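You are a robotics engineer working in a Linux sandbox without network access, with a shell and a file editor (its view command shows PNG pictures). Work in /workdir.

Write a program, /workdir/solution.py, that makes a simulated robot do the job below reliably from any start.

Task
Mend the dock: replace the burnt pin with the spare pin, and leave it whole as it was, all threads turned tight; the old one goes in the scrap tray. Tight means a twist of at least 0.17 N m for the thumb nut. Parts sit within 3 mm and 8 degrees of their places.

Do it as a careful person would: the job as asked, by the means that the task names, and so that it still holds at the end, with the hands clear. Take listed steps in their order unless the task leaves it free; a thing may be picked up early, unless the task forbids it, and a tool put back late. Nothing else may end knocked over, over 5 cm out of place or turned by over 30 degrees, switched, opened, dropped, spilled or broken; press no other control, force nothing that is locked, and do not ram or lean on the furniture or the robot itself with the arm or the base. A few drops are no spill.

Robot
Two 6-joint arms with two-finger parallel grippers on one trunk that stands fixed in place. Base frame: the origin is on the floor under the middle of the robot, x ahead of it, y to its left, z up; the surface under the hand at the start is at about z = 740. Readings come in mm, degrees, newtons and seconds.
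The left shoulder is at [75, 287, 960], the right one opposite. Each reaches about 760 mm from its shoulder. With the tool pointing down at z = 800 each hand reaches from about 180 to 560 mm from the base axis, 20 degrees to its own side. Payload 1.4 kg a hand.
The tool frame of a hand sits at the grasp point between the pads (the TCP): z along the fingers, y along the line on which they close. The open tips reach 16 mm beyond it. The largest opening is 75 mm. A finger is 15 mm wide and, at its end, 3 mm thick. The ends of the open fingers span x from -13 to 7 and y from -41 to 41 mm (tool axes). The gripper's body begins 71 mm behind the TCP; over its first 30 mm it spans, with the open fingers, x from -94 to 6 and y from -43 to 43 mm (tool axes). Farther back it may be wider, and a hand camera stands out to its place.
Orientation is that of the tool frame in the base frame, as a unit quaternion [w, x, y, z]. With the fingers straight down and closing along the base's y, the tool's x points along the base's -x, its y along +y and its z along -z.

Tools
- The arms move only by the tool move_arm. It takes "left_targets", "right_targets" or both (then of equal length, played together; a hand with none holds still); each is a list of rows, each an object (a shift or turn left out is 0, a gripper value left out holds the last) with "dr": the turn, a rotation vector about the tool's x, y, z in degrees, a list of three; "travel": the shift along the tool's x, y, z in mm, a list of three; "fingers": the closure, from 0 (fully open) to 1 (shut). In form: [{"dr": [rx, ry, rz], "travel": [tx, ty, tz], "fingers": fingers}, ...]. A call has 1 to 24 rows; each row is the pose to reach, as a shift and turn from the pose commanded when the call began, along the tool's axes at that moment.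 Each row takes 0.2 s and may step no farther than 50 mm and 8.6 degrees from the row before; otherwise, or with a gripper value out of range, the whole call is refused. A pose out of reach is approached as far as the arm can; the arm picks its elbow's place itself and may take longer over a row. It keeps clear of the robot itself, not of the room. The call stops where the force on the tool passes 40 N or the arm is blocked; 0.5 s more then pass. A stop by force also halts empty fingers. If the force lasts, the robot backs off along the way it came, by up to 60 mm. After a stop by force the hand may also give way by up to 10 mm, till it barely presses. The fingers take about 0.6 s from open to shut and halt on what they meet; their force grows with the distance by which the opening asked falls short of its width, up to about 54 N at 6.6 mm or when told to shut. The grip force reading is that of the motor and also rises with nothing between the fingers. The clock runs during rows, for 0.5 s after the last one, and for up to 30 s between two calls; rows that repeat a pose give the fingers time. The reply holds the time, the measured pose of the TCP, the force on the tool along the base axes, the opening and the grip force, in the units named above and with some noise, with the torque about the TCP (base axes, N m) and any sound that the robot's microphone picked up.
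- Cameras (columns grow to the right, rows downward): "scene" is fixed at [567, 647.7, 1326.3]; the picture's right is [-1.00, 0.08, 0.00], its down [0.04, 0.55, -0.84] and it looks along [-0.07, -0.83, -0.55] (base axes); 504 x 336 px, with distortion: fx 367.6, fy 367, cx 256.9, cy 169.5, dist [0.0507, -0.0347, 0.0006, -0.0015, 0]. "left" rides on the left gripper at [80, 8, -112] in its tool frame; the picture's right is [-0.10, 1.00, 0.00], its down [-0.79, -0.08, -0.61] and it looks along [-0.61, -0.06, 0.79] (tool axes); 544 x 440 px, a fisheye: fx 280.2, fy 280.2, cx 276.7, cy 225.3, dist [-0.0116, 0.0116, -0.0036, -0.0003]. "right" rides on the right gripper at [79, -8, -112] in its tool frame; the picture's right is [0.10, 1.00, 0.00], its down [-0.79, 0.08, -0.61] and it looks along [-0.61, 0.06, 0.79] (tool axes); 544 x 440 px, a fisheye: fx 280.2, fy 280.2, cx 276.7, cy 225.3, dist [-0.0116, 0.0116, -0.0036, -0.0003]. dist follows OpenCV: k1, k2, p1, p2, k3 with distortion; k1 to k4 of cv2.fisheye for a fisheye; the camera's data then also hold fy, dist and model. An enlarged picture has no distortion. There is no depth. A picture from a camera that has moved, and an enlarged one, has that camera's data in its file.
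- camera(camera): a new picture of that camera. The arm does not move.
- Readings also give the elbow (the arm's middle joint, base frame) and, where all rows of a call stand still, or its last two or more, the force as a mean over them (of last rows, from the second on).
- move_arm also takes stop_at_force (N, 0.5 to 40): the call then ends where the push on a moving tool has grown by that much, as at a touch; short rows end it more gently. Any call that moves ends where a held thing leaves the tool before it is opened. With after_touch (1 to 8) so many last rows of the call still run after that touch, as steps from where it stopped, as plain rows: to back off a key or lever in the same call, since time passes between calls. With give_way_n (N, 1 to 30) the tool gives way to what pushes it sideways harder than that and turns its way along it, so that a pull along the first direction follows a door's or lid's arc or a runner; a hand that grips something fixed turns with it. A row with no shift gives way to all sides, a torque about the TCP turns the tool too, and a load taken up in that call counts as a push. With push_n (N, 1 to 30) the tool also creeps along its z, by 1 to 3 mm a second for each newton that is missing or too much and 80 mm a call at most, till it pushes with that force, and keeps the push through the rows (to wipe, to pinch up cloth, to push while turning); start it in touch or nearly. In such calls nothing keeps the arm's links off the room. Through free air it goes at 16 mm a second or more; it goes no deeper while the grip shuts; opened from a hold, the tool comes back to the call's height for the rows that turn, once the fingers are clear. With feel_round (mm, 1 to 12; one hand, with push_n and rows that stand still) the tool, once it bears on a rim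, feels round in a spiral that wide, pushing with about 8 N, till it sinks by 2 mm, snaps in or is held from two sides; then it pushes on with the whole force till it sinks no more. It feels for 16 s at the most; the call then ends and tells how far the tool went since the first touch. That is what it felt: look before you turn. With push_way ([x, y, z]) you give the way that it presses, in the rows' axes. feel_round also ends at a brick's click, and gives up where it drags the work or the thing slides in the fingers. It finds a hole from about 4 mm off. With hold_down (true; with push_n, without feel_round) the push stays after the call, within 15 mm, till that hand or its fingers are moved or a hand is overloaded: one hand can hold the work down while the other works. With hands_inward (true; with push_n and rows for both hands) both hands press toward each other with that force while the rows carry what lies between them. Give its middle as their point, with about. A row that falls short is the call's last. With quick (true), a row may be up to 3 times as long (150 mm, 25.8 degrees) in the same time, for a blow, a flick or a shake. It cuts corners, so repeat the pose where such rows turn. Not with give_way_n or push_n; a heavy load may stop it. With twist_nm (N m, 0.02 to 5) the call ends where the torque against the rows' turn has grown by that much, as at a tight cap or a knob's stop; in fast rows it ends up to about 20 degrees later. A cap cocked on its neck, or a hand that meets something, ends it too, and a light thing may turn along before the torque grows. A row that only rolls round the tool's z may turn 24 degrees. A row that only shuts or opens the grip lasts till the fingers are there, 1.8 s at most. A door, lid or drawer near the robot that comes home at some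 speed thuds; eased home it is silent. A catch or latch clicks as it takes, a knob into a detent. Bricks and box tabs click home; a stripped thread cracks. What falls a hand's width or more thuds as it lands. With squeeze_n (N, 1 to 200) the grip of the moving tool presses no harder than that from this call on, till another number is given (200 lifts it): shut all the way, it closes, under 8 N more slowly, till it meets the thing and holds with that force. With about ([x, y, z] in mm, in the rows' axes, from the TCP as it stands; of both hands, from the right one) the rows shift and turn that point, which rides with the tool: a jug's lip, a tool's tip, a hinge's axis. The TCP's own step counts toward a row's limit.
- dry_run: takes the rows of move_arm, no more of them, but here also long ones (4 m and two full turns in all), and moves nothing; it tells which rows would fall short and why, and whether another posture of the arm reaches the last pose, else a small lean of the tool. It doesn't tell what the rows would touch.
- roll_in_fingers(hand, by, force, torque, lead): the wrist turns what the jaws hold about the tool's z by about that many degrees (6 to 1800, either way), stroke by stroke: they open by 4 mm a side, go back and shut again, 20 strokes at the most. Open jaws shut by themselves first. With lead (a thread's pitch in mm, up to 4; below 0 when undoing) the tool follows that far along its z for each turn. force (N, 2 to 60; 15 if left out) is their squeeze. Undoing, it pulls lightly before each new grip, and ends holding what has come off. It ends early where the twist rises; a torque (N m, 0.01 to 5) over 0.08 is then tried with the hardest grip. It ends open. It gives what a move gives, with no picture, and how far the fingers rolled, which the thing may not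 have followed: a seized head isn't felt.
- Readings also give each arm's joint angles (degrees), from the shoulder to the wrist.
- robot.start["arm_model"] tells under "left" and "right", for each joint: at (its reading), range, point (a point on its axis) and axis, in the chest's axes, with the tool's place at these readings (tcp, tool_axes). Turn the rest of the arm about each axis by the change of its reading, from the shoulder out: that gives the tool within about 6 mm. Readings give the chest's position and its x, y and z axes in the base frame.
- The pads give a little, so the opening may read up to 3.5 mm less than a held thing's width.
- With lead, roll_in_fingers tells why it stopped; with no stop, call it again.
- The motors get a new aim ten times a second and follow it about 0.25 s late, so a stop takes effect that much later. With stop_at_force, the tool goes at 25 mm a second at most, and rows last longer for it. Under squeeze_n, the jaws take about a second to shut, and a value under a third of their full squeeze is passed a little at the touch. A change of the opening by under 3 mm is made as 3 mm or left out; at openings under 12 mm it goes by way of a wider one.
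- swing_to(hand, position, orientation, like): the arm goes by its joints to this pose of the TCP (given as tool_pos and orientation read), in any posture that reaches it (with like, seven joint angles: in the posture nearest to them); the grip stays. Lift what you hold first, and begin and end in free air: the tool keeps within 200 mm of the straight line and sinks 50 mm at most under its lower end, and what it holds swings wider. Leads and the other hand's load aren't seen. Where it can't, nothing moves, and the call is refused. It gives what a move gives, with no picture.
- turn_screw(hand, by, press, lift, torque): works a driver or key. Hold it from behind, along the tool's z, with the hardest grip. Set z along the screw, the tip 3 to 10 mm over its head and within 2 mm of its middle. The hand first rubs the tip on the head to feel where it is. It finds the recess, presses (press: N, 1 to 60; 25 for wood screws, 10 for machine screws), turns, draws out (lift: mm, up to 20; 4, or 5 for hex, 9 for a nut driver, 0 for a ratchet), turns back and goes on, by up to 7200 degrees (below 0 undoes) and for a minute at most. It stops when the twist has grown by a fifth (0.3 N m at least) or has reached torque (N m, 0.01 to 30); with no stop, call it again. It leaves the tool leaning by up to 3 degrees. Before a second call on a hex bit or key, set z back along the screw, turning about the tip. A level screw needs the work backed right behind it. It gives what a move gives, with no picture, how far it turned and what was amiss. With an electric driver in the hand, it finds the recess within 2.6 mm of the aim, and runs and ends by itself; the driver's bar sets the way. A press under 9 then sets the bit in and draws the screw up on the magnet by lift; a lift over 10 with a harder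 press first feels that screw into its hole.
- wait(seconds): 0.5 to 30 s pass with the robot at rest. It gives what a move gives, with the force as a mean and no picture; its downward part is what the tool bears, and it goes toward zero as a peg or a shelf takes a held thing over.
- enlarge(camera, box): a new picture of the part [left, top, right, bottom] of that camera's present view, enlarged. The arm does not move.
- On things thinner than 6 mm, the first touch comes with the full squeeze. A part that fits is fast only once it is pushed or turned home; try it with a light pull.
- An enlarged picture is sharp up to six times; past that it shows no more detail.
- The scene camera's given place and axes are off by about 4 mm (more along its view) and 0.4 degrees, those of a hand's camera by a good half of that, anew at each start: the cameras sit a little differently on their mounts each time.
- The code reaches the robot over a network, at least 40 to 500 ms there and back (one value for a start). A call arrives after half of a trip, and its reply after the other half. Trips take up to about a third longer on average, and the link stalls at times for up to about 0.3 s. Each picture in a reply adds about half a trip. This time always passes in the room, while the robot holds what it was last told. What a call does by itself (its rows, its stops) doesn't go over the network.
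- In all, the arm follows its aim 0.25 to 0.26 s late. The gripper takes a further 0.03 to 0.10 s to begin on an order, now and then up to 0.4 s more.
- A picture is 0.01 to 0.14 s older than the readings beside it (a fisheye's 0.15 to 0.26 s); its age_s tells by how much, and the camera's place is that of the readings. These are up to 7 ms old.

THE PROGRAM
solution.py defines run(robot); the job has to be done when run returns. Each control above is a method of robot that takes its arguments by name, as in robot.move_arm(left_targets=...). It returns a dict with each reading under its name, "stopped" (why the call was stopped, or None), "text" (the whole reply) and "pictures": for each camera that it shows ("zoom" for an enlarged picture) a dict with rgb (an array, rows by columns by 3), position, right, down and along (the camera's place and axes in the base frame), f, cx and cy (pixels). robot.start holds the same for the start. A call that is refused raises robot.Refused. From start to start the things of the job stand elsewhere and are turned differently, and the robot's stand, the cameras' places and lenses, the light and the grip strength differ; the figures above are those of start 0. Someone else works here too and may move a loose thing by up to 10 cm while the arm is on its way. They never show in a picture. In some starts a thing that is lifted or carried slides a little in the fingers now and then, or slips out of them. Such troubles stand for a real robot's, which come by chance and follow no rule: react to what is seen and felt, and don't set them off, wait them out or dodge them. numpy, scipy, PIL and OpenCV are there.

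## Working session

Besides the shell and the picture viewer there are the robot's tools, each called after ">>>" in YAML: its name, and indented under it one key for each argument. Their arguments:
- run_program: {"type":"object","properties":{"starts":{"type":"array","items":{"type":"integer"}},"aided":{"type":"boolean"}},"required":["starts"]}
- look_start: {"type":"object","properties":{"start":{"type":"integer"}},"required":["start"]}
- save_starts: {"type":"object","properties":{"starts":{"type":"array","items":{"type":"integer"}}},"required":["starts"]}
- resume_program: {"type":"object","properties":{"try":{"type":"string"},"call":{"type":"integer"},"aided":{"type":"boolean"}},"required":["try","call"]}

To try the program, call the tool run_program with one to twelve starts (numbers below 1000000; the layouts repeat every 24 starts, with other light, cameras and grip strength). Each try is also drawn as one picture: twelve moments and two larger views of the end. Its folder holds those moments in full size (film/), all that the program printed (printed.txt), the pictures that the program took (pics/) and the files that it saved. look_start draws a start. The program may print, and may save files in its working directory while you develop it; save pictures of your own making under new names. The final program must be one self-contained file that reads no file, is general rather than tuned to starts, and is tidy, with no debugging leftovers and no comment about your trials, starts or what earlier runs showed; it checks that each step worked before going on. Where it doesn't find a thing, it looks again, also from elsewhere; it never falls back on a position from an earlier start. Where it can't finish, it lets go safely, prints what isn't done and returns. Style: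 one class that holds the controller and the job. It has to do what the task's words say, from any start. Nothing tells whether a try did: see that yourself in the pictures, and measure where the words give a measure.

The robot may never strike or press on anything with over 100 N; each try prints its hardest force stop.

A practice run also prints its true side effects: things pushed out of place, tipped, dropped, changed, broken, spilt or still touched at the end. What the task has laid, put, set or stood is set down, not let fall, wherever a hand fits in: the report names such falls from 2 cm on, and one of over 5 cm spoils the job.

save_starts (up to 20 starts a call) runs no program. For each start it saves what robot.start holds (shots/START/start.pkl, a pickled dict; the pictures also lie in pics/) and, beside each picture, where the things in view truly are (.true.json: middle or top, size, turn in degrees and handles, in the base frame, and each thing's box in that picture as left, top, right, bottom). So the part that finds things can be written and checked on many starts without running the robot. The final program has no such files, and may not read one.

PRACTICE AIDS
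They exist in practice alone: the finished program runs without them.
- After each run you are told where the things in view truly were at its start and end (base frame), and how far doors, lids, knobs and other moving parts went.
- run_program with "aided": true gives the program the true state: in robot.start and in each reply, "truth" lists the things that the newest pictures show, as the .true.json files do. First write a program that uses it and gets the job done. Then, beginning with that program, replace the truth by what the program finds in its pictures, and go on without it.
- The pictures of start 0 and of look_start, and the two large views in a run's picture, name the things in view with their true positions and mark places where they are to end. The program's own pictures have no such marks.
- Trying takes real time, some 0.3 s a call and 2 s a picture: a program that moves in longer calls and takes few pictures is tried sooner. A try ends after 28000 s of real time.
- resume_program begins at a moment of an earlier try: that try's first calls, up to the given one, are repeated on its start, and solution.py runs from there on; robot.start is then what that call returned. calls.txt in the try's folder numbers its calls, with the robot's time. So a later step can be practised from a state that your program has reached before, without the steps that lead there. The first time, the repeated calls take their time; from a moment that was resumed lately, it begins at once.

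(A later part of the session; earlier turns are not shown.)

```bash
cd /workdir; grep -v "    steer\|before opening" runs/015_start0/printed.txt | sed -n '/===== 1 /,/===== 9/p' | grep -v "stroke 1[01]" | cut -c1-200
```

```text
  29    57   69 r ===== 1 take off thumb nut 1
  29    57   70 r strokes right 11 [-96.6 123.4]
  29    57   70 r travel p[  0.5 -69.2 133.3] h-97 l11 q [  9  48  61  79 101 106]
  32    64   77 r   dock 1 0.80/227 ok [ 2.7  2.2  0.1 -0.2 -0.4  0.1] 
  33    64   79 r   dock 2 0.76/545 ok [-0.1 -0.4 -0.7  0.2  0.1 -0.2] 
  37    71   83 r   lower ok 4 z [-1.6 -3.1 -0.2  1. ] miss [ 1.7  0.   1.   0.  -0.4  0. ] lead [ 0.9 -0.7 -3. ] F[-2.6 -1.6  0.1] T[-0.02, -0.05, -0.01] w38.0
  59   140  163 r     stroke 1 p[ -0.3 -73.5 107.9] h-251 l11 F[ 0.2 -0.2  0.6] T[0.03, 0.0, 0.0] w37.7
  60   142  166 r plan thumb nut right final cost 0.8 from p[ -3.6 -72.  108.5] h4 l15 to p[-116.7   35.2   32.5] h34 l15 1.0s
  60   142  166 r travel p[ -3.6 -72.  142.5] h4 l15 q [10 40 72 57 93  5]
  63   148  171 r   dock 1 0.94/365 ok [-0.8 -0.5  0.5  0.   0.1  0.2] 
  64   148  174 r   dock 2 0.93/820 ok [ 0.2 -0.9 -0.3  0.2  0.1 -0. ] 
  64   148  174 r   measure thumb nut 0.85/165 [  0.1 -72.5  76.3   0.2  -0.1   0.8] by [ 0.1 -0.5  0.3]
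  68   154  177 r   lower ok 4 z [-3.  -0.3  0.  -0.2] miss [-0.3  0.8 -0.2 -0.1  0.1 -0. ] lead [-0.1 -0.1 -3.1] F[-0.2 -0.2  1.2] T[-0.02, 0.03, 0.01] w41.7
  69   155  179 r     shut p[ -3.1 -72.6 107.8] h5 l15 F[1.1 0.9 1.5] T[-0.01, -0.01, 0.03] w23.4
  70   158  182 r   rise 30 -> 26 True F[ 0.2 -0.1 -0.9] T[0.02, 0.01, 0.0] w23.4
  70   158  182 r plan thumb nut right final cost 0.8  to p[-117.8   15.4   31.6] h34 l15 0.5s
  70   158  182 r travel p[-117.8   15.4   53.6] h34 l15 q [ 27  31 109  28  89  -8]
  73   164  190 r   dock 1 0.80/88 ok [ 1.3 -1.9  0.3 -0.1 -0.1 -0.1] 
  74   164  192 r   load ['0.83/133'] [-0.2  0.2  0.6 -0.3  0.2  0.1] at [-113.7   14.    25.1   -0.2    0.3   29.7]
  74   164  192 r   dock 2 0.84/118 ok [-0.3 -0.1 -0.1 -0.1 -0.1  0.1] 
  78   170  199 r   press -> 0.4 z [-0.1 -0.8 -4.4] miss [-0.1  0.5 -4.4  0.1  0.1 -0.1] F[-0.3 -0.7  4.8] T[0.02, 0.0, 0.03] w23.4
  82   175  204 r   dock 1 0.85/139 ok [-0.2 -0.2 -0.1 -0.1 -0.  -0.1] 
  83   175  206 r   dock 2 0.86/146 ok [ 0.1  0.1 -0.  -0.  -0.  -0. ] 
  83   175  206 r   measure thumb nut 0.72/172 [-115.3   16.3    0.6    0.2   -0.    30.1] by [-0.3 -0.1  0.2]
  83   175  206 r ===== 2 take off thumb nut 2
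  83   175  207 r strokes right 16 [-49.4 110.6]
  83   175  207 r travel p[ -2.2  75.  133.5] h-49 l16 q [ 27  63  33  85 106  76]
  86   184  214 r   dock 1 0.94/281 ok [-2.9 -1.1 -3.  -0.1  0.3 -0.1] 
  87   184  216 r   dock 2 0.92/725 ok [-0.1 -0.  -1.3 -0.2 -0.1 -0. ] 
  91   190  220 r   lower ok 4 z [ 2.3 -0.5 -3.7 -0.8] miss [ 0.1 -0.5 -0.8 -0.  -0.   0.1] lead [ 1.2 -1.2 -1.2] F[0.9 1.  0.4] T[-0.03, 0.04, -0.03] w38.4
  92   193  224 r     stroke 9 p[ -0.6  67.7 104.4] h-258 l15 F[-6.5 -1.7  0.4] T[0.18, -0.53, -0.04] w23.6
  93   196  226 r     stroke 9 p[ -0.7  73.  105.9] h-49 l16 F[0.9 0.2 0.7] T[-0.04, 0.03, 0.01] w37.6
  94   199  232 r     stroke 9 p[ -0.9  71.1 106.3] h-259 l17 F[-2.5 -1.7  1.1] T[0.0, 0.46, -0.07] w23.6
  95   202  235 r     stroke 9 p[ -2.1  73.2 103.8] h-49 l16 F[2.7 2.8 1.2] T[0.02, 0.02, 0.01] w37.6
  96   204  240 r     stroke 9 p[ -1.5  71.9 105. ] h-258 l16 F[4.9 3.5 1.7] T[-0.23, 0.57, 0.02] w23.6
  97   207  243 r     stroke 9 p[ -3.4  75.8 104.5] h-49 l16 F[2.2 0.8 0.1] T[0.01, 0.03, -0.01] w37.6
  98   210  249 r     stroke 9 p[ -0.7  68.3 104.8] h-258 l15 F[-3.8 -1.7 -0.6] T[0.07, -0.31, -0.03] w23.6
  99   213  251 r     stroke 9 p[ -1.4  74.3 106.1] h-49 l16 F[-2.2 -1.5 -0.3] T[0.0, -0.03, 0.02] w37.6
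 100   216  256 r     stroke 9 p[ -1.1  70.6 105.7] h-258 l16 F[-4.   0.4  0.3] T[0.03, 0.07, -0.07] w23.6
 101   219  258 r     stroke 9 p[ -1.4  76.2 107.9] h-49 l16 F[2.6 0.8 0.2] T[-0.01, -0.01, 0.05] w37.7
 102   221  261 r     stroke 9 p[ -1.1  69.7 107.7] h-259 l16 F[1.5 0.2 1.7] T[0.05, 0.3, -0.03] w23.6
 103   224  263 r     stroke 9 p[ -1.9  75.1 108. ] h-49 l16 F[-2.  -0.9  0.8] T[0.03, -0.01, 0.05] w37.7
 104   227  266 r     stroke 9 p[ -1.6  70.3 106.1] h-258 l16 F[-2.  -1.4  0.1] T[0.14, 0.23, -0.01] w23.6
 105   230  267 r     stroke 9 p[ -3.1  74.2 106.2] h-49 l16 F[ 0.9 -0.7  0.3] T[0.02, 0.0, 0.01] w37.7
 106   233  270 r     stroke 9 p[ -2.1  71.5 107.2] h-258 l16 F[-4.2 -0.2  0. ] T[0.02, 0.15, -0.03] w23.6
 107   236  273 r     stroke 9 p[ -0.7  74.7 107.5] h-49 l16 F[-2.1 -1.3  0.6] T[0.02, 0.02, -0.03] w37.7
 108   238  275 r     stroke 9 p[ -2.   71.1 107.1] h-259 l17 F[-1.5 -0.8  0. ] T[0.08, 0.01, -0.01] w23.6
 109   241  278 r     stroke 9 p[ -4.9  74.5 105.8] h-49 l16 F[-3.  -1.7 -0.7] T[-0.01, 0.0, 0.05] w37.7
 110   244  280 r     stroke 9 p[ -0.7  68.8 107.2] h-258 l16 F[-4.5 -1.6  0.8] T[-0.04, -0.17, -0.05] w23.6
 111   247  282 r     stroke 9 p[ -0.4  75.8 110.5] h-49 l16 F[ 0.3 -0.8  0.6] T[-0.01, -0.02, 0.03] w37.7
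 112   250  286 r     stroke 9 p[ -1.8  71.4 111.8] h-259 l17 F[4.2 2.1 2.2] T[-0.11, 0.71, -0.03] w23.6
 113   253  288 r     stroke 9 p[ -2.2  75.9 109.7] h-49 l16 F[-2.  -2.6 -0.5] T[0.03, -0.02, 0.01] w37.7
 114   256  291 r     stroke 9 p[ -1.3  69.6 109.8] h-259 l16 F[ 0.6 -0.8 -1.3] T[0.03, 0.35, -0.05] w23.6
 115   258  293 r     stroke 9 p[ -1.6  75.  110.2] h-49 l16 F[ 2.2  0.7 -0.6] T[-0.01, 0.04, 0.05] w37.7
 116   261  295 r     stroke 9 p[ -1.5  69.8 107.3] h-259 l17 F[ 1.7  0.9 -0.1] T[-0.11, 0.53, -0.02] w23.8
 117   264  298 r     stroke 9 p[ -3.1  73.  108.1] h-49 l16 F[ 2.4  1.  -0.4] T[0.02, 0.05, -0.01] w37.8
 118   267  301 r     stroke 9 p[ -1.2  70.6 109. ] h-258 l16 F[3.  0.9 0.8] T[-0.04, 0.02, -0.06] w23.6
 119   270  303 r     stroke 9 p[ -0.3  77.6 112.9] h-49 l16 F[-1.5 -1.6  0.6] T[0.02, -0.02, 0.03] w37.7
 120   272  306 r     stroke 9 p[ -1.7  68.7 109.2] h-258 l16 F[3.4 0.8 0.6] T[0.03, 0.05, -0.04] w23.6
 121   274  307 r     stroke 1 p[ -1.6  67.9 108.9] h-258 l16 F[-1.1 -0.6  0.5] T[0.04, -0.02, -0.02] w37.7
 122   276  310 r plan thumb nut right final cost 1.0 from p[ -4.1  69.6 108.6] h34 l22 to p[-114.8   74.5   32.6] h34 l22 1.0s
 122   276  310 r travel p[ -4.1  69.6 142.6] h34 l22 q [26 44 66 51 88 -8]
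 125   281  315 r   dock 1 0.92/323 ok [ 1.7  0.2  1.3 -0.  -0.   0. ] 
 126   281  317 r   dock 2 0.90/667 ok [ 0.1  0.1 -0.8 -0.2 -0.  -0. ] 
 126   281  317 r   measure thumb nut 0.85/203 [-0.4 71.9 76.   0.1  0.1  0.3] by [-0.3 -0.1  0. ]
 130   288  321 r   lower ok 4 z [-2.3 -0.6 -0.4 -0.1] miss [ 0.1  0.1 -0.1 -0.1  0.1  0.2] lead [-0.1  0.7 -4.1] F[0.9 0.7 0. ] T[0.01, 0.0, 0.01] w41.7
 131   289  322 r     shut p[ -4.5  69.2 107.9] h34 l22 F[-1.1  0.   1.2] T[-0.04, 0.0, 0.0] w23.6
 132   292  325 r   rise 30 -> 25 True F[-0.9 -0.7  0.1] T[0.02, -0.02, 0.0] w23.6
 132   292  325 r plan thumb nut right final cost 1.0  to p[-115.    74.3   31.9] h34 l22 0.4s
 132   292  325 r travel p[-115.    74.3   53.9] h34 l22 q [ 34  32 110  20  91  -1]
 135   297  333 r   dock 1 0.94/176 ok [-0.2 -1.9  0.4 -0.  -0.1  0. ] 
 136   297  335 r   load ['0.92/166'] [-0.4 -0.   0.7  0.   0.  -0. ] at [-110.1   75.2   25.     0.2    0.3    0.5]
 136   297  336 r   dock 2 0.90/190 ok [ 1.2 -0.3 -0.8 -0.  -0.1 -0.2] 
 140   303  341 r   press -> -0.9 z [-0.1 -0.4 -3.1] miss [-0.6 -1.3 -3.1 -0.1  0.1 -0. ] F[-1.5  0.1  4.6] T[0.02, 0.0, 0.03] w23.6
 144   308  347 r   dock 1 0.91/213 ok [-0.6  0.4  0.3 -0.1  0.   0.1] 
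 145   308  349 r   dock 2 0.92/255 ok [ 0.1 -0.3 -0.1 -0.  -0.   0. ] 
 145   308  349 r   measure thumb nut 0.81/207 [-109.9   78.     0.1    0.1   -0.1    0.4] by [-0.  -0.2  0.9]
 145   308  349 r ===== 3 take off the ring
 145   308  350 r plan ring right final cost 1.6 from p[ 21.6 -45.2  88.5] h34 l15 to p[-78.7 171.4  24.5] h34 l15 1.1s
 145   308  350 r travel p[ 21.6 -45.2 122.5] h34 l15 q [ 13  50  60  59  86 -21]
 148   317  357 r   dock 1 0.98/394 ok [-0.5  2.   0.6 -0.1 -0.1  0.1] 
 149   317  360 r   dock 2 0.95/819 ok [ 0.1 -0.  -0.2 -0.  -0.  -0. ] 
 149   317  360 r   measure ring 0.98/390 [-0.1  0.2 64.1  0.  -0.1  0.1] by [0.1 0.3 0.1]
 153   324  365 r   lower ok 4 z [-1.   0.   0.4 -0.9] miss [-1.  -0.4 -0.9 -0.1  0.1 -0.1] lead [ 0.7 -0.6 -3.4] F[0.6 0.5 1. ] T[-0.01, -0.02, -0.02] w25.6
 154   325  366 r     shut p[ 22.5 -44.8  86.8] h34 l15 F[-0.8  0.9  0.8] T[0.07, 0.0, 0.05] w7.4
 155   328  370 r   rise 42 -> 38 True F[ 0.7  0.  -1. ] T[-0.01, -0.04, -0.02] w7.4
 155   328  370 r plan ring right final cost 1.6  to p[-78.2 171.7  22.6] h34 l15 0.2s
 155   328  370 r travel p[-78.2 171.7  44.6] h34 l15 q [41 56 66 46 93  6]
 158   333  378 r   dock 1 0.81/93 ok [ 1.6 -3.5 -1.4 -0.2  0.1  0.1] 
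 159   333  379 r   load ['0.93/280'] [-0.1 -0.4  0.4  0.2  1.   0.7] at [-98.9 210.4  23.2  -0.6   1.2  -0.5]
 159   333  380 r   dock 2 0.82/121 ok [ 0.  -0.1 -0.2 -0.1 -0.   0. ] 
 163   339  385 r   press -> 1.1 z [-1.6 -3.7 -5.1] miss [-1.  -0.3 -5.1 -0.3  0.2  0. ] F[-0.2 -0.9  1.3] T[0.04, 0.07, -0.01] w7.3
 167   344  391 r   dock 1 0.87/110 ok [-0.3  0.2  0.2 -0.1  0.  -0.1] 
 168   344  393 r   dock 2 0.86/109 ok [-0.1  0.1  0.  -0.   0.  -0. ] 
 168   344  393 r   measure ring 0.88/367 [-99.6 216.7   1.    0.4   0.   -0. ] by [-0.2 -0.1 -0.2]
 168   344  393 r ===== 4 take off the bridge
 168   344  394 r plan bridge right final cost 2.0 from p[ 0.3 -3.8 73. ] h-266 l15 to p[-191.9   59.1   19. ] h-266 l15 0.8s
 168   344  394 r travel p[  0.3  -3.8 107. ] h-266 l15 q [ 18  51  61  67  76 -75]
 171   351  400 r   dock 1 0.95/268 ok [-0.1  1.   0.2 -0.  -0.2  0.1] 
 172   351  402 r   dock 2 0.95/596 ok [ 0.2  0.1 -0.1 -0.   0.  -0. ] 
 172   351  402 r   measure bridge 0.99/295 [ 0.  -0.  54.5 -0.2 -0.2 -0. ] by [-0.3  0.2  0.5]
 176   358  406 r   lower ok 4 z [-3.1 -0.  -1.8  0. ] miss [ 0.  -0.2  0.  -0.  -0.  -0.2] lead [ 0.6 -0.5 -3.4] F[-0.2  1.1 -0.6] T[-0.03, 0.01, -0.03] w68.0
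 177   359  408 r     shut p[-0.6 -3.3 71.9] h-266 l15 F[-0.1  0.6  0.8] T[-0.02, -0.01, 0.07] w47.7
 178   362  411 r   rise 52 -> 48 True F[-0.5 -0.6 -1.4] T[0.02, -0.01, -0.01] w47.7
 178   362  412 r plan bridge right final cost 1.9  to p[-191.9   59.4   17.4] h-266 l15 0.2s
 178   362  412 r travel p[-191.9   59.4   39.4] h-266 l15 q [ 39  28 119  28  78 -55]
 181   369  421 r   dock 1 0.92/57 ok [ 2.1 -1.8 -0.1 -0.1  0.  -0.1] 
 182   369  423 r   load ['0.99/251'] [-0.3 -0.1 -0.  -0.2 -0.   0.1] at [-190.5   59.9   23.5    0.     0.6    0.1]
 182   369  423 r   dock 2 0.96/89 ok [-0.3 -0.8  0.3  0.  -0.  -0. ] 
 186   375  429 r   press -> 0.9 z [ 1.5 -2.3 -4.9] miss [ 1.2  1.  -4.9  0.  -0.2 -0.1] F[-1.2 -1.1  6.1] T[-0.01, -0.14, -0.03] w47.7
 190   380  435 r   dock 1 0.91/53 ok [-0.3 -0.1 -0.  -0.   0.1 -0. ] 
 191   380  436 r   dock 2 0.93/78 ok [-0.1 -0.4  0.1  0.  -0.  -0. ] 
 191   380  436 r   measure bridge 0.99/300 [-193.8   61.     0.9   -0.1   -0.2    0.2] by [-0.5 -0.8 -0. ]
 191   380  436 r ===== 5 put the burnt pin in the scrap tray
 191   380  437 r plan burnt pin left final cost 2.3 from p[-2.   7.5 57.6] h-71 l45 to p[ 62.6 312.2  35.1] h-11 l45 1.6s
 191   380  438 r travel p[-234.5 -245.2  250. ] h-25 l10 q [-23  -7 108  72  91   2]
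 192   388  442 l travel p[ -2.    7.5 100. ] h-71 l45 q [ 42  59  56  21  68 -23]
 195   395  449 l   dock 1 0.94/204 ok [-0.1  1.  -0.1 -0.1  0.1  0.1] 
 196   395  451 l   dock 2 0.93/557 ok [ 0.1 -0.3 -0.4  0.   0.1 -0.2] 
 196   395  451 l   measure burnt pin 0.83/114 [-0.1  0.3 22.2 -0.5 -0.1  0.5] by [-0.1  0.3  0.2]
 200   401  456 l   lower ok 4 z [-2.8 -0.9 -1.3  0.9] miss [ 1.1 -0.5  0.9 -0.2 -0.5 -0.2] lead [-0.7 -0.4 -3.4] F[-0.8 -0.1  1.1] T[0.01, 0.03, 0.02] w28.1
 201   402  457 l     shut p[-3.   8.4 56.9] h-70 l45 F[ 0.9 -0.9 -1. ] T[0.03, 0.0, 0.03] w12.5
 202   405  461 l   rise 40 -> 34 True F[-3.8  2.3 -0.2] T[-0.03, -0.02, 0.02] w12.5
 202   405  461 l plan burnt pin left final cost 0.7  to p[ 62.3 312.5  34.4] h-11 l45 0.3s
 202   405  461 l travel p[ 62.3 312.5  86.4] h-11 l45 q [ 17  34 106  -9  92   2]
 205   412  470 l   dock 1 0.67/30 ok [-1.1 -0.4  0.6 -0.2  0.   0. ] 
 206   412  472 l   load ['0.86/134'] [-2.1  0.3  1.8 -0.4 -3.2  0.4] at [ 70.4 307.8  52.2  -1.7  -2.5  59.5]
 206   412  472 l   dock 2 0.63/29 ok [-0.1 -0.   0.  -0.   0.   0. ] 
 206   412  472 l   measure scrap tray 0.68/208 [ 63.1 304.5  -1.2   0.1   0.6   0. ] by [-6.6 -6.4  3.2]
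 209   418  478 l   press -> 4.3 z [-1.7 -6.5] miss [-3.4  0.7 -6.5  0.2  1.1  0.1] F[ 1.1 -0.1  0.5] T[0.01, 0.0, 0.02] w12.4
 213   423  484 l   dock 1 0.70/30 ok [-0.4 -0.4  0.5 -0.1  0.  -0. ] 
 214   423  485 l   dock 2 0.70/31 ok [-0.2 -0.1  0.1 -0.   0.  -0. ] 
 214   423  485 l   measure burnt pin 0.63/142 [ 71.5 308.7   5.5  -0.2  -0.6  60.4] by [-2.6 -0.7  1.5]
 214   423  485 l ===== 6 fit the spare pin
 214   423  486 l plan spare pin right final cost 1.0 from p[-101.5 -116.1   34.3] h10 l7 to p[ 0.  -2.3 58.6] h-266 l7 0.7s
 214   423  486 l travel p[-175.   572.7  250. ] h25 l10 q [-25   1 100  65  90  -3]
 215   429  490 r travel p[-101.5 -116.1   75.7] h10 l7 q [  7  30 105  41  91  -3]
 218   435  496 r   dock 1 0.85/87 ok [ 0.5  1.3  1.2  0.1 -0.2 -0.1] 
 219   435  498 r   dock 2 0.89/123 ok [-0.5 -0.7 -0.5  0.2 -0.2 -0. ] 
 219   435  498 r   measure spare pin 0.80/194 [ -98.9 -112.8   -0.7    0.3   -0.8   -6.8] by [-0.1  3.8  1.7]
 223   441  502 r   lower ok 4 z [-1.8  1.3  0.5 -0.1] miss [-0.   0.  -0.1 -0.2 -0.1 -0. ] lead [ 0.7  1.5 -2.1] F[-0.1  0.2  0. ] T[0.0, 0.0, -0.04] w27.7
 224   442  503 r     shut p[-101.6 -112.9   36.2] h13 l8 F[0.3 0.3 1.1] T[0.02, -0.04, -0.04] w12.5
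 225   444  505 r   rise 22 -> 22 True F[-0.3 -0.7  0.1] T[0.01, -0.01, 0.03] w12.5
 225   444  505 r plan spare pin right final cost 0.3  to p[-0.5 -2.1 59. ] h79 l7 0.1s
 225   444  505 r travel p[-0.5 -2.1 99. ] h79 l7 q [ 21  56  55  69  84 -59]
 228   451  513 r   dock 1 0.93/141 ok [ 0.3 -0.9 -0.1 -0.1 -0.  -0.2] 
 229   451  515 r   load ['0.75/123'] [ 0.1  0.  -0.3 -0.  -0.2  0. ] at [-0.4 -2.3 67.2 -0.  -0.1 59.2]
 229   451  516 r   dock 2 0.88/283 ok [ 0.1 -0.2 -0.2 -0.2 -0.  -0.1] 
 233   456  521 r   lower ok 4 z [ 0.4 -1.3 -1.2 -0.8] miss [-0.5 -0.3 -0.8 -0.   0.2  0. ] lead [ 0.2  1.2 -2.7] F[ 0.4 -0.9 -0.1] T[-0.05, 0.03, 0.02] w12.5
 235   458  524 r   dock 1 0.96/157 ok [-0.1  0.3  0.2  0.1  0.   0.1] 
 236   458  526 r   load ['0.65/121', '0.65/121', '0.65/121'] [-0.1  0.2  0.4 -0.3  0.4  0. ] at [ 0.3  0.7 42.5 -0.2  0.4 60.1]
 236   458  526 r   dock 2 0.63/240 ok [ 0.  -0.1  0.1  0.1  0.   0. ] 
 241   464  532 r   press -> -0.3 z [-0.2 -0.3 -0.8 -3.7] miss [-0.1 -0.1 -3.7 -0.1 -0.1 -0.4] F[-1.5 -0.3  2.7] T[0.0, 0.02, -0.03] w12.4
 241   464  532 r   insert True [ 0.1  0.1 21.7  0.1  0.  60.4]
 245   470  538 r   dock 1 0.94/153 ok [-0.5  1.1 -0.2  0.   0.   0.1] 
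 246   470  539 r   dock 2 0.66/253 ok [ 0.1 -0.4 -0.   0.1  0.   0. ] 
 246   470  539 r   measure spare pin 0.67/126 [-0.2  0.5 21.7  0.   0.2 60.5] by [-0.3  0.4 -0. ]
 246   470  539 r ===== 7 fit the bridge
 246   470  540 r plan bridge right final cost 0.6 from p[-193.8   57.5   19.9] h-266 l15 to p[ 0.  -3.6 73. ] h-266 l15 0.8s
 246   470  540 r travel p[-193.8   57.5   53.9] h-266 l15 q [ 39  25 119  30  79 -55]
 249   478  547 r   dock 1 0.92/66 ok [ 1.3 -1.7  0.3 -0.1 -0.1 -0. ] 
 250   478  548 r   dock 2 0.93/86 ok [ 0.  -0.2 -0.2  0.  -0.1  0. ] 
 250   478  548 r   measure bridge 0.99/304 [-193.6   61.5    0.7   -0.1   -0.1    0.1] by [ 0.1  0.5 -0.3]
 254   484  553 r   lower ok 4 z [ 1.3 -0.2 -0.5 -0.1] miss [-0.2 -0.2 -0.1  0.1  0.2 -0.1] lead [-0.9  0.7 -1.8] F[0.2 0.7 0.5] T[0.02, -0.02, 0.0] w68.4
 255   485  555 r     shut p[-194.4   58.1   18.9] h-266 l15 F[-0.3  0.5  1. ] T[-0.07, 0.01, -0.02] w47.6
 256   487  558 r   rise 22 -> 21 True F[-0.3 -0.4 -1.6] T[0.0, -0.02, -0.02] w47.6
 256   487  558 r plan bridge right final cost 0.2  to p[-0.  -3.5 72.2] h-266 l15 0.0s
 256   487  558 r travel p[ -0.   -3.5 124.2] h-266 l15 q [ 18  50  59  70  75 -76]
 259   493  567 r   dock 1 0.94/51 ok [-0.4  0.1  0.1 -0.   0.   0.1] 
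 260   493  569 r   load ['0.99/246'] [ 0.  -0.2  0.2  0.1 -0.1  0.1] at [ -4.2  -0.6 106.8  -0.5   0.6   0.2]
 260   493  569 r   dock 2 0.93/124 ok [ 0.2  1.3 -0.2 -0.1  0.  -0.1] 
 264   499  575 r   lower ok 4 z [ 2.3  0.4  1.  -0.3] miss [ 0.1  0.6 -0.3 -0.1  0.   0.2] lead [2.5 0.7 0.8] F[ 1.3  0.3 -1.4] T[0.01, -0.01, -0.02] w47.6
 266   500  578 r   dock 1 0.97/85 ok [-0.1 -0.   0.1  0.   0.   0.1] 
 268   500  581 r   load ['0.99/629'] [-0.1  0.2 -0.2 -0.4 -0.1 -0. ] at [-0.5 -0.5 86.6  0.1  0.4  0. ]
 268   500  581 r   dock 3 0.99/205 ok [ 0.4  0.8 -0.3 -0.   0.1 -0. ] 
 273   507  589 r   press -> 16.5 z [ 0.7 -0.4 -3.1 -7.8] miss [-0.  -0.9 -7.8 -0.3  0.1 -0.2] F[0.5 1.3 3.7] T[-0.3, 0.03, -0.06] w47.6
 276   519  605 r   FEEL False F[-2.  -0.2  0.2] T[-0.08, -0.02, -0.07] w47.6
 276   519  605 r   insert False [ 0.9  0.1 70.5  0.3  0.2  0.3]
 277   521  608 r   rise 36 -> 32 True F[-0.2  0.3 -1.1] T[0.01, -0.05, 0.03] w47.6
 277   521  608 r plan bridge right final cost 0.2  to p[ 0.  -3.4 72.2] h-266 l15 0.0s
 277   521  608 r travel p[  0.   -3.4 124.2] h-266 l15 q [ 18  49  60  69  76 -76]
 280   524  613 r   dock 1 0.94/51 ok [-0.3  0.1  0.3 -0.   0.  -0. ] 
 281   524  615 r   load ['0.98/241'] [ 0.1 -0.3  0.2  0.6  0.2 -0. ] at [ -2.4  -0.9 103.2  -0.2   0.3   0. ]
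 281   524  615 r   dock 2 0.92/122 ok [ 0.2 -1.  -0.  -0.   0.  -0.1] 
 285   530  622 r   lower ok 4 z [-0.7 -1.7  2.   1.2] miss [-0.  -1.4  1.2  0.1 -0.2 -0.1] lead [ 3.6  0.5 -0.1] F[ 2.2  0.4 -1.2] T[-0.02, 0.04, 0.04] w47.6
 287   531  625 r   dock 1 0.97/88 ok [0.2 0.  0.1 0.  0.  0. ] 
 289   531  628 r   load ['0.99/641'] [-0.1  0.2 -0.1 -0.5 -0.   0. ] at [ 1.   0.6 84.4 -0.1  0.5  0.1]
 289   531  628 r   dock 3 0.99/205 ok [ 0.6 -1.  -0.3 -0.   0.2 -0. ] 
 294   539  638 r   lower ok 5 z [ 9.   2.4  0.4 -0.1 -1.2] miss [-0.4 -0.1 -1.2 -0.2  0.3  0.1] lead [2.8 1.2 2.2] F[ 3.3  0.7 -1.7] T[0.01, 0.02, 0.03] w47.6
 296   541  641 r   dock 1 0.97/86 ok [-0.   0.1  0.2 -0.  -0.  -0. ] 
 298   541  644 r   load ['0.99/637'] [-0.  0. -0. -0. -0. -0.] at [-0.4  0.2 86.5  0.2 -0.  -0.2]
 298   541  644 r   dock 3 0.99/205 ok [ 0.5  0.9 -0.3  0.   0.2 -0.1] 
 306   550  655 r   press -> 0.3 z [-2.6 -2.5 -3.  -2.7 -3.5 -2.4 -4.3] miss [-1.  -0.5 -4.3  0.1  0.3  0.1] F[0.4 0.4 1.6] T[-0.12, 0.01, -0.02] w47.6
 306   550  655 r   insert True [ 1.2  0.4 54.3 -0.1 -0.3 -0.1]
 310   555  661 r   dock 1 0.91/127 ok [-1.2 -0.9  0.3  0.1 -0.6  0. ] 
 311   555  663 r   dock 2 0.92/312 ok [ 0.  -0.3 -0.   0.  -0.1 -0. ] 
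 311   555  663 r   measure bridge 0.98/296 [-0.1 -0.4 54.7 -0.3 -0.3 -0.1] by [-1.2 -0.8  0.5]
 311   555  663 r ===== 8 fit the ring
 311   555  664 r plan ring right final cost 0.0 from p[-77.6 171.5  25.2] h34 l15 to p[ 22.  -45.1  88.5] h34 l15 1.2s
 311   555  664 r travel p[-77.6 171.5  59.2] h34 l15 q [41 56 64 49 92  6]
 314   562  671 r   dock 1 0.85/111 ok [ 0.2 -1.7 -0.8 -0.2  0.1  0. ] 
 315   562  673 r   dock 2 0.85/111 ok [ 0.   0.1 -0.  -0.1  0.  -0. ] 
 315   562  673 r   measure ring 0.85/357 [-100.1  217.     1.6    0.2    0.    -0.1] by [-0.5  0.2  0.5]
 319   569  679 r   lower ok 4 z [-7.   0.5  0.2  0.8] miss [-0.6  1.4  0.8  0.1 -0.1  0.1] lead [-0.6  1.4 -3.9] F[-2.5 -1.5  0.4] T[-0.04, -0.02, -0.04] w26.3
 320   570  680 r     shut p[-78.3 171.3  24.9] h34 l15 F[ 0.8 -0.8  1.3] T[-0.05, 0.03, 0.02] w7.0
 321   572  683 r   rise 22 -> 16 True F[ 0.8  0.6 -1.3] T[-0.02, 0.02, 0.03] w7.0
 321   572  683 r plan ring right final cost 0.0  to p[ 21.7 -45.2  87.5] h34 l15 0.0s
 321   572  683 r travel p[ 21.7 -45.2 129.5] h34 l15 q [ 13  49  59  61  86 -21]
 324   577  691 r   dock 1 0.91/197 ok [-0.7  2.   0.1 -0.  -0.1 -0. ] 
 325   577  693 r   load ['0.98/283'] [ 0.3 -0.4  0.1 -0.2  0.1 -0.9] at [ -3.6   2.  101.5  -0.8   1.    0.7]
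 325   577  694 r   dock 2 0.87/289 ok [-0.1 -0.   0.  -0.  -0.1  0. ] 
 334   590  709 r   lower ok 9 z [ 6.3  3.3 -2.  -4.   2.  -1.9 -2.1 -1.8 -2.8] miss [-0.7 -0.2 -2.8 -0.   0.2 -0.1] lead [ 1.4  1.1 -0.5] F[-0.6  0.1 -0.9] T[-0.01, 0.01, 0.03] w7.0
 336   592  713 r   dock 1 0.92/119 ok [ 0.  -0.2  0.2 -0.  -0.   0. ] 
 338   592  716 r   load ['0.95/550'] [-0.   0.  -0.3  0.3  0.1  0.1] at [ 0.4 -0.4 88.6 -0.3 -0.3 -0.1]
 338   592  717 r   dock 3 0.95/341 ok [ 0.3 -0.9 -0.4  0.1  0.1 -0.1] 
 344   600  727 r   press -> 4.2 z [-2.4 -0.6 -1.7 -4.8 -8.2] miss [-0.2 -0.2 -8.2 -0.2  0.2  0.1] F[-0.2 -1.   1.5] T[0.18, 0.06, 0.02] w7.0
 345   603  732 r   FEEL True F[-1.5 -0.5 -0.1] T[-0.03, 0.01, 0.0] w7.0
 346   604  734 r   press -> 0.6 z [-4.6] miss [-0.1 -0.3 -4.6  0.1 -0.3 -0.1] F[1.6 0.9 0.9] T[-0.08, 0.03, -0.02] w7.0
 346   604  734 r   insert True [ 0.5 -0.1 64.7 -0.   0.3  0.1]
 350   610  740 r   dock 1 0.94/206 ok [-0.2  0.3  0.2 -0.  -0.1  0. ] 
 351   610  742 r   dock 2 0.91/425 ok [ 0.1 -0.1 -0.3 -0.  -0.   0. ] 
 351   610  742 r   measure ring 0.97/387 [-0.  -0.2 64.2  0.  -0.1  0.3] by [-0.5 -0.1 -0.5]
 351   610  742 r ===== 9 put on and tighten thumb nut 1
```

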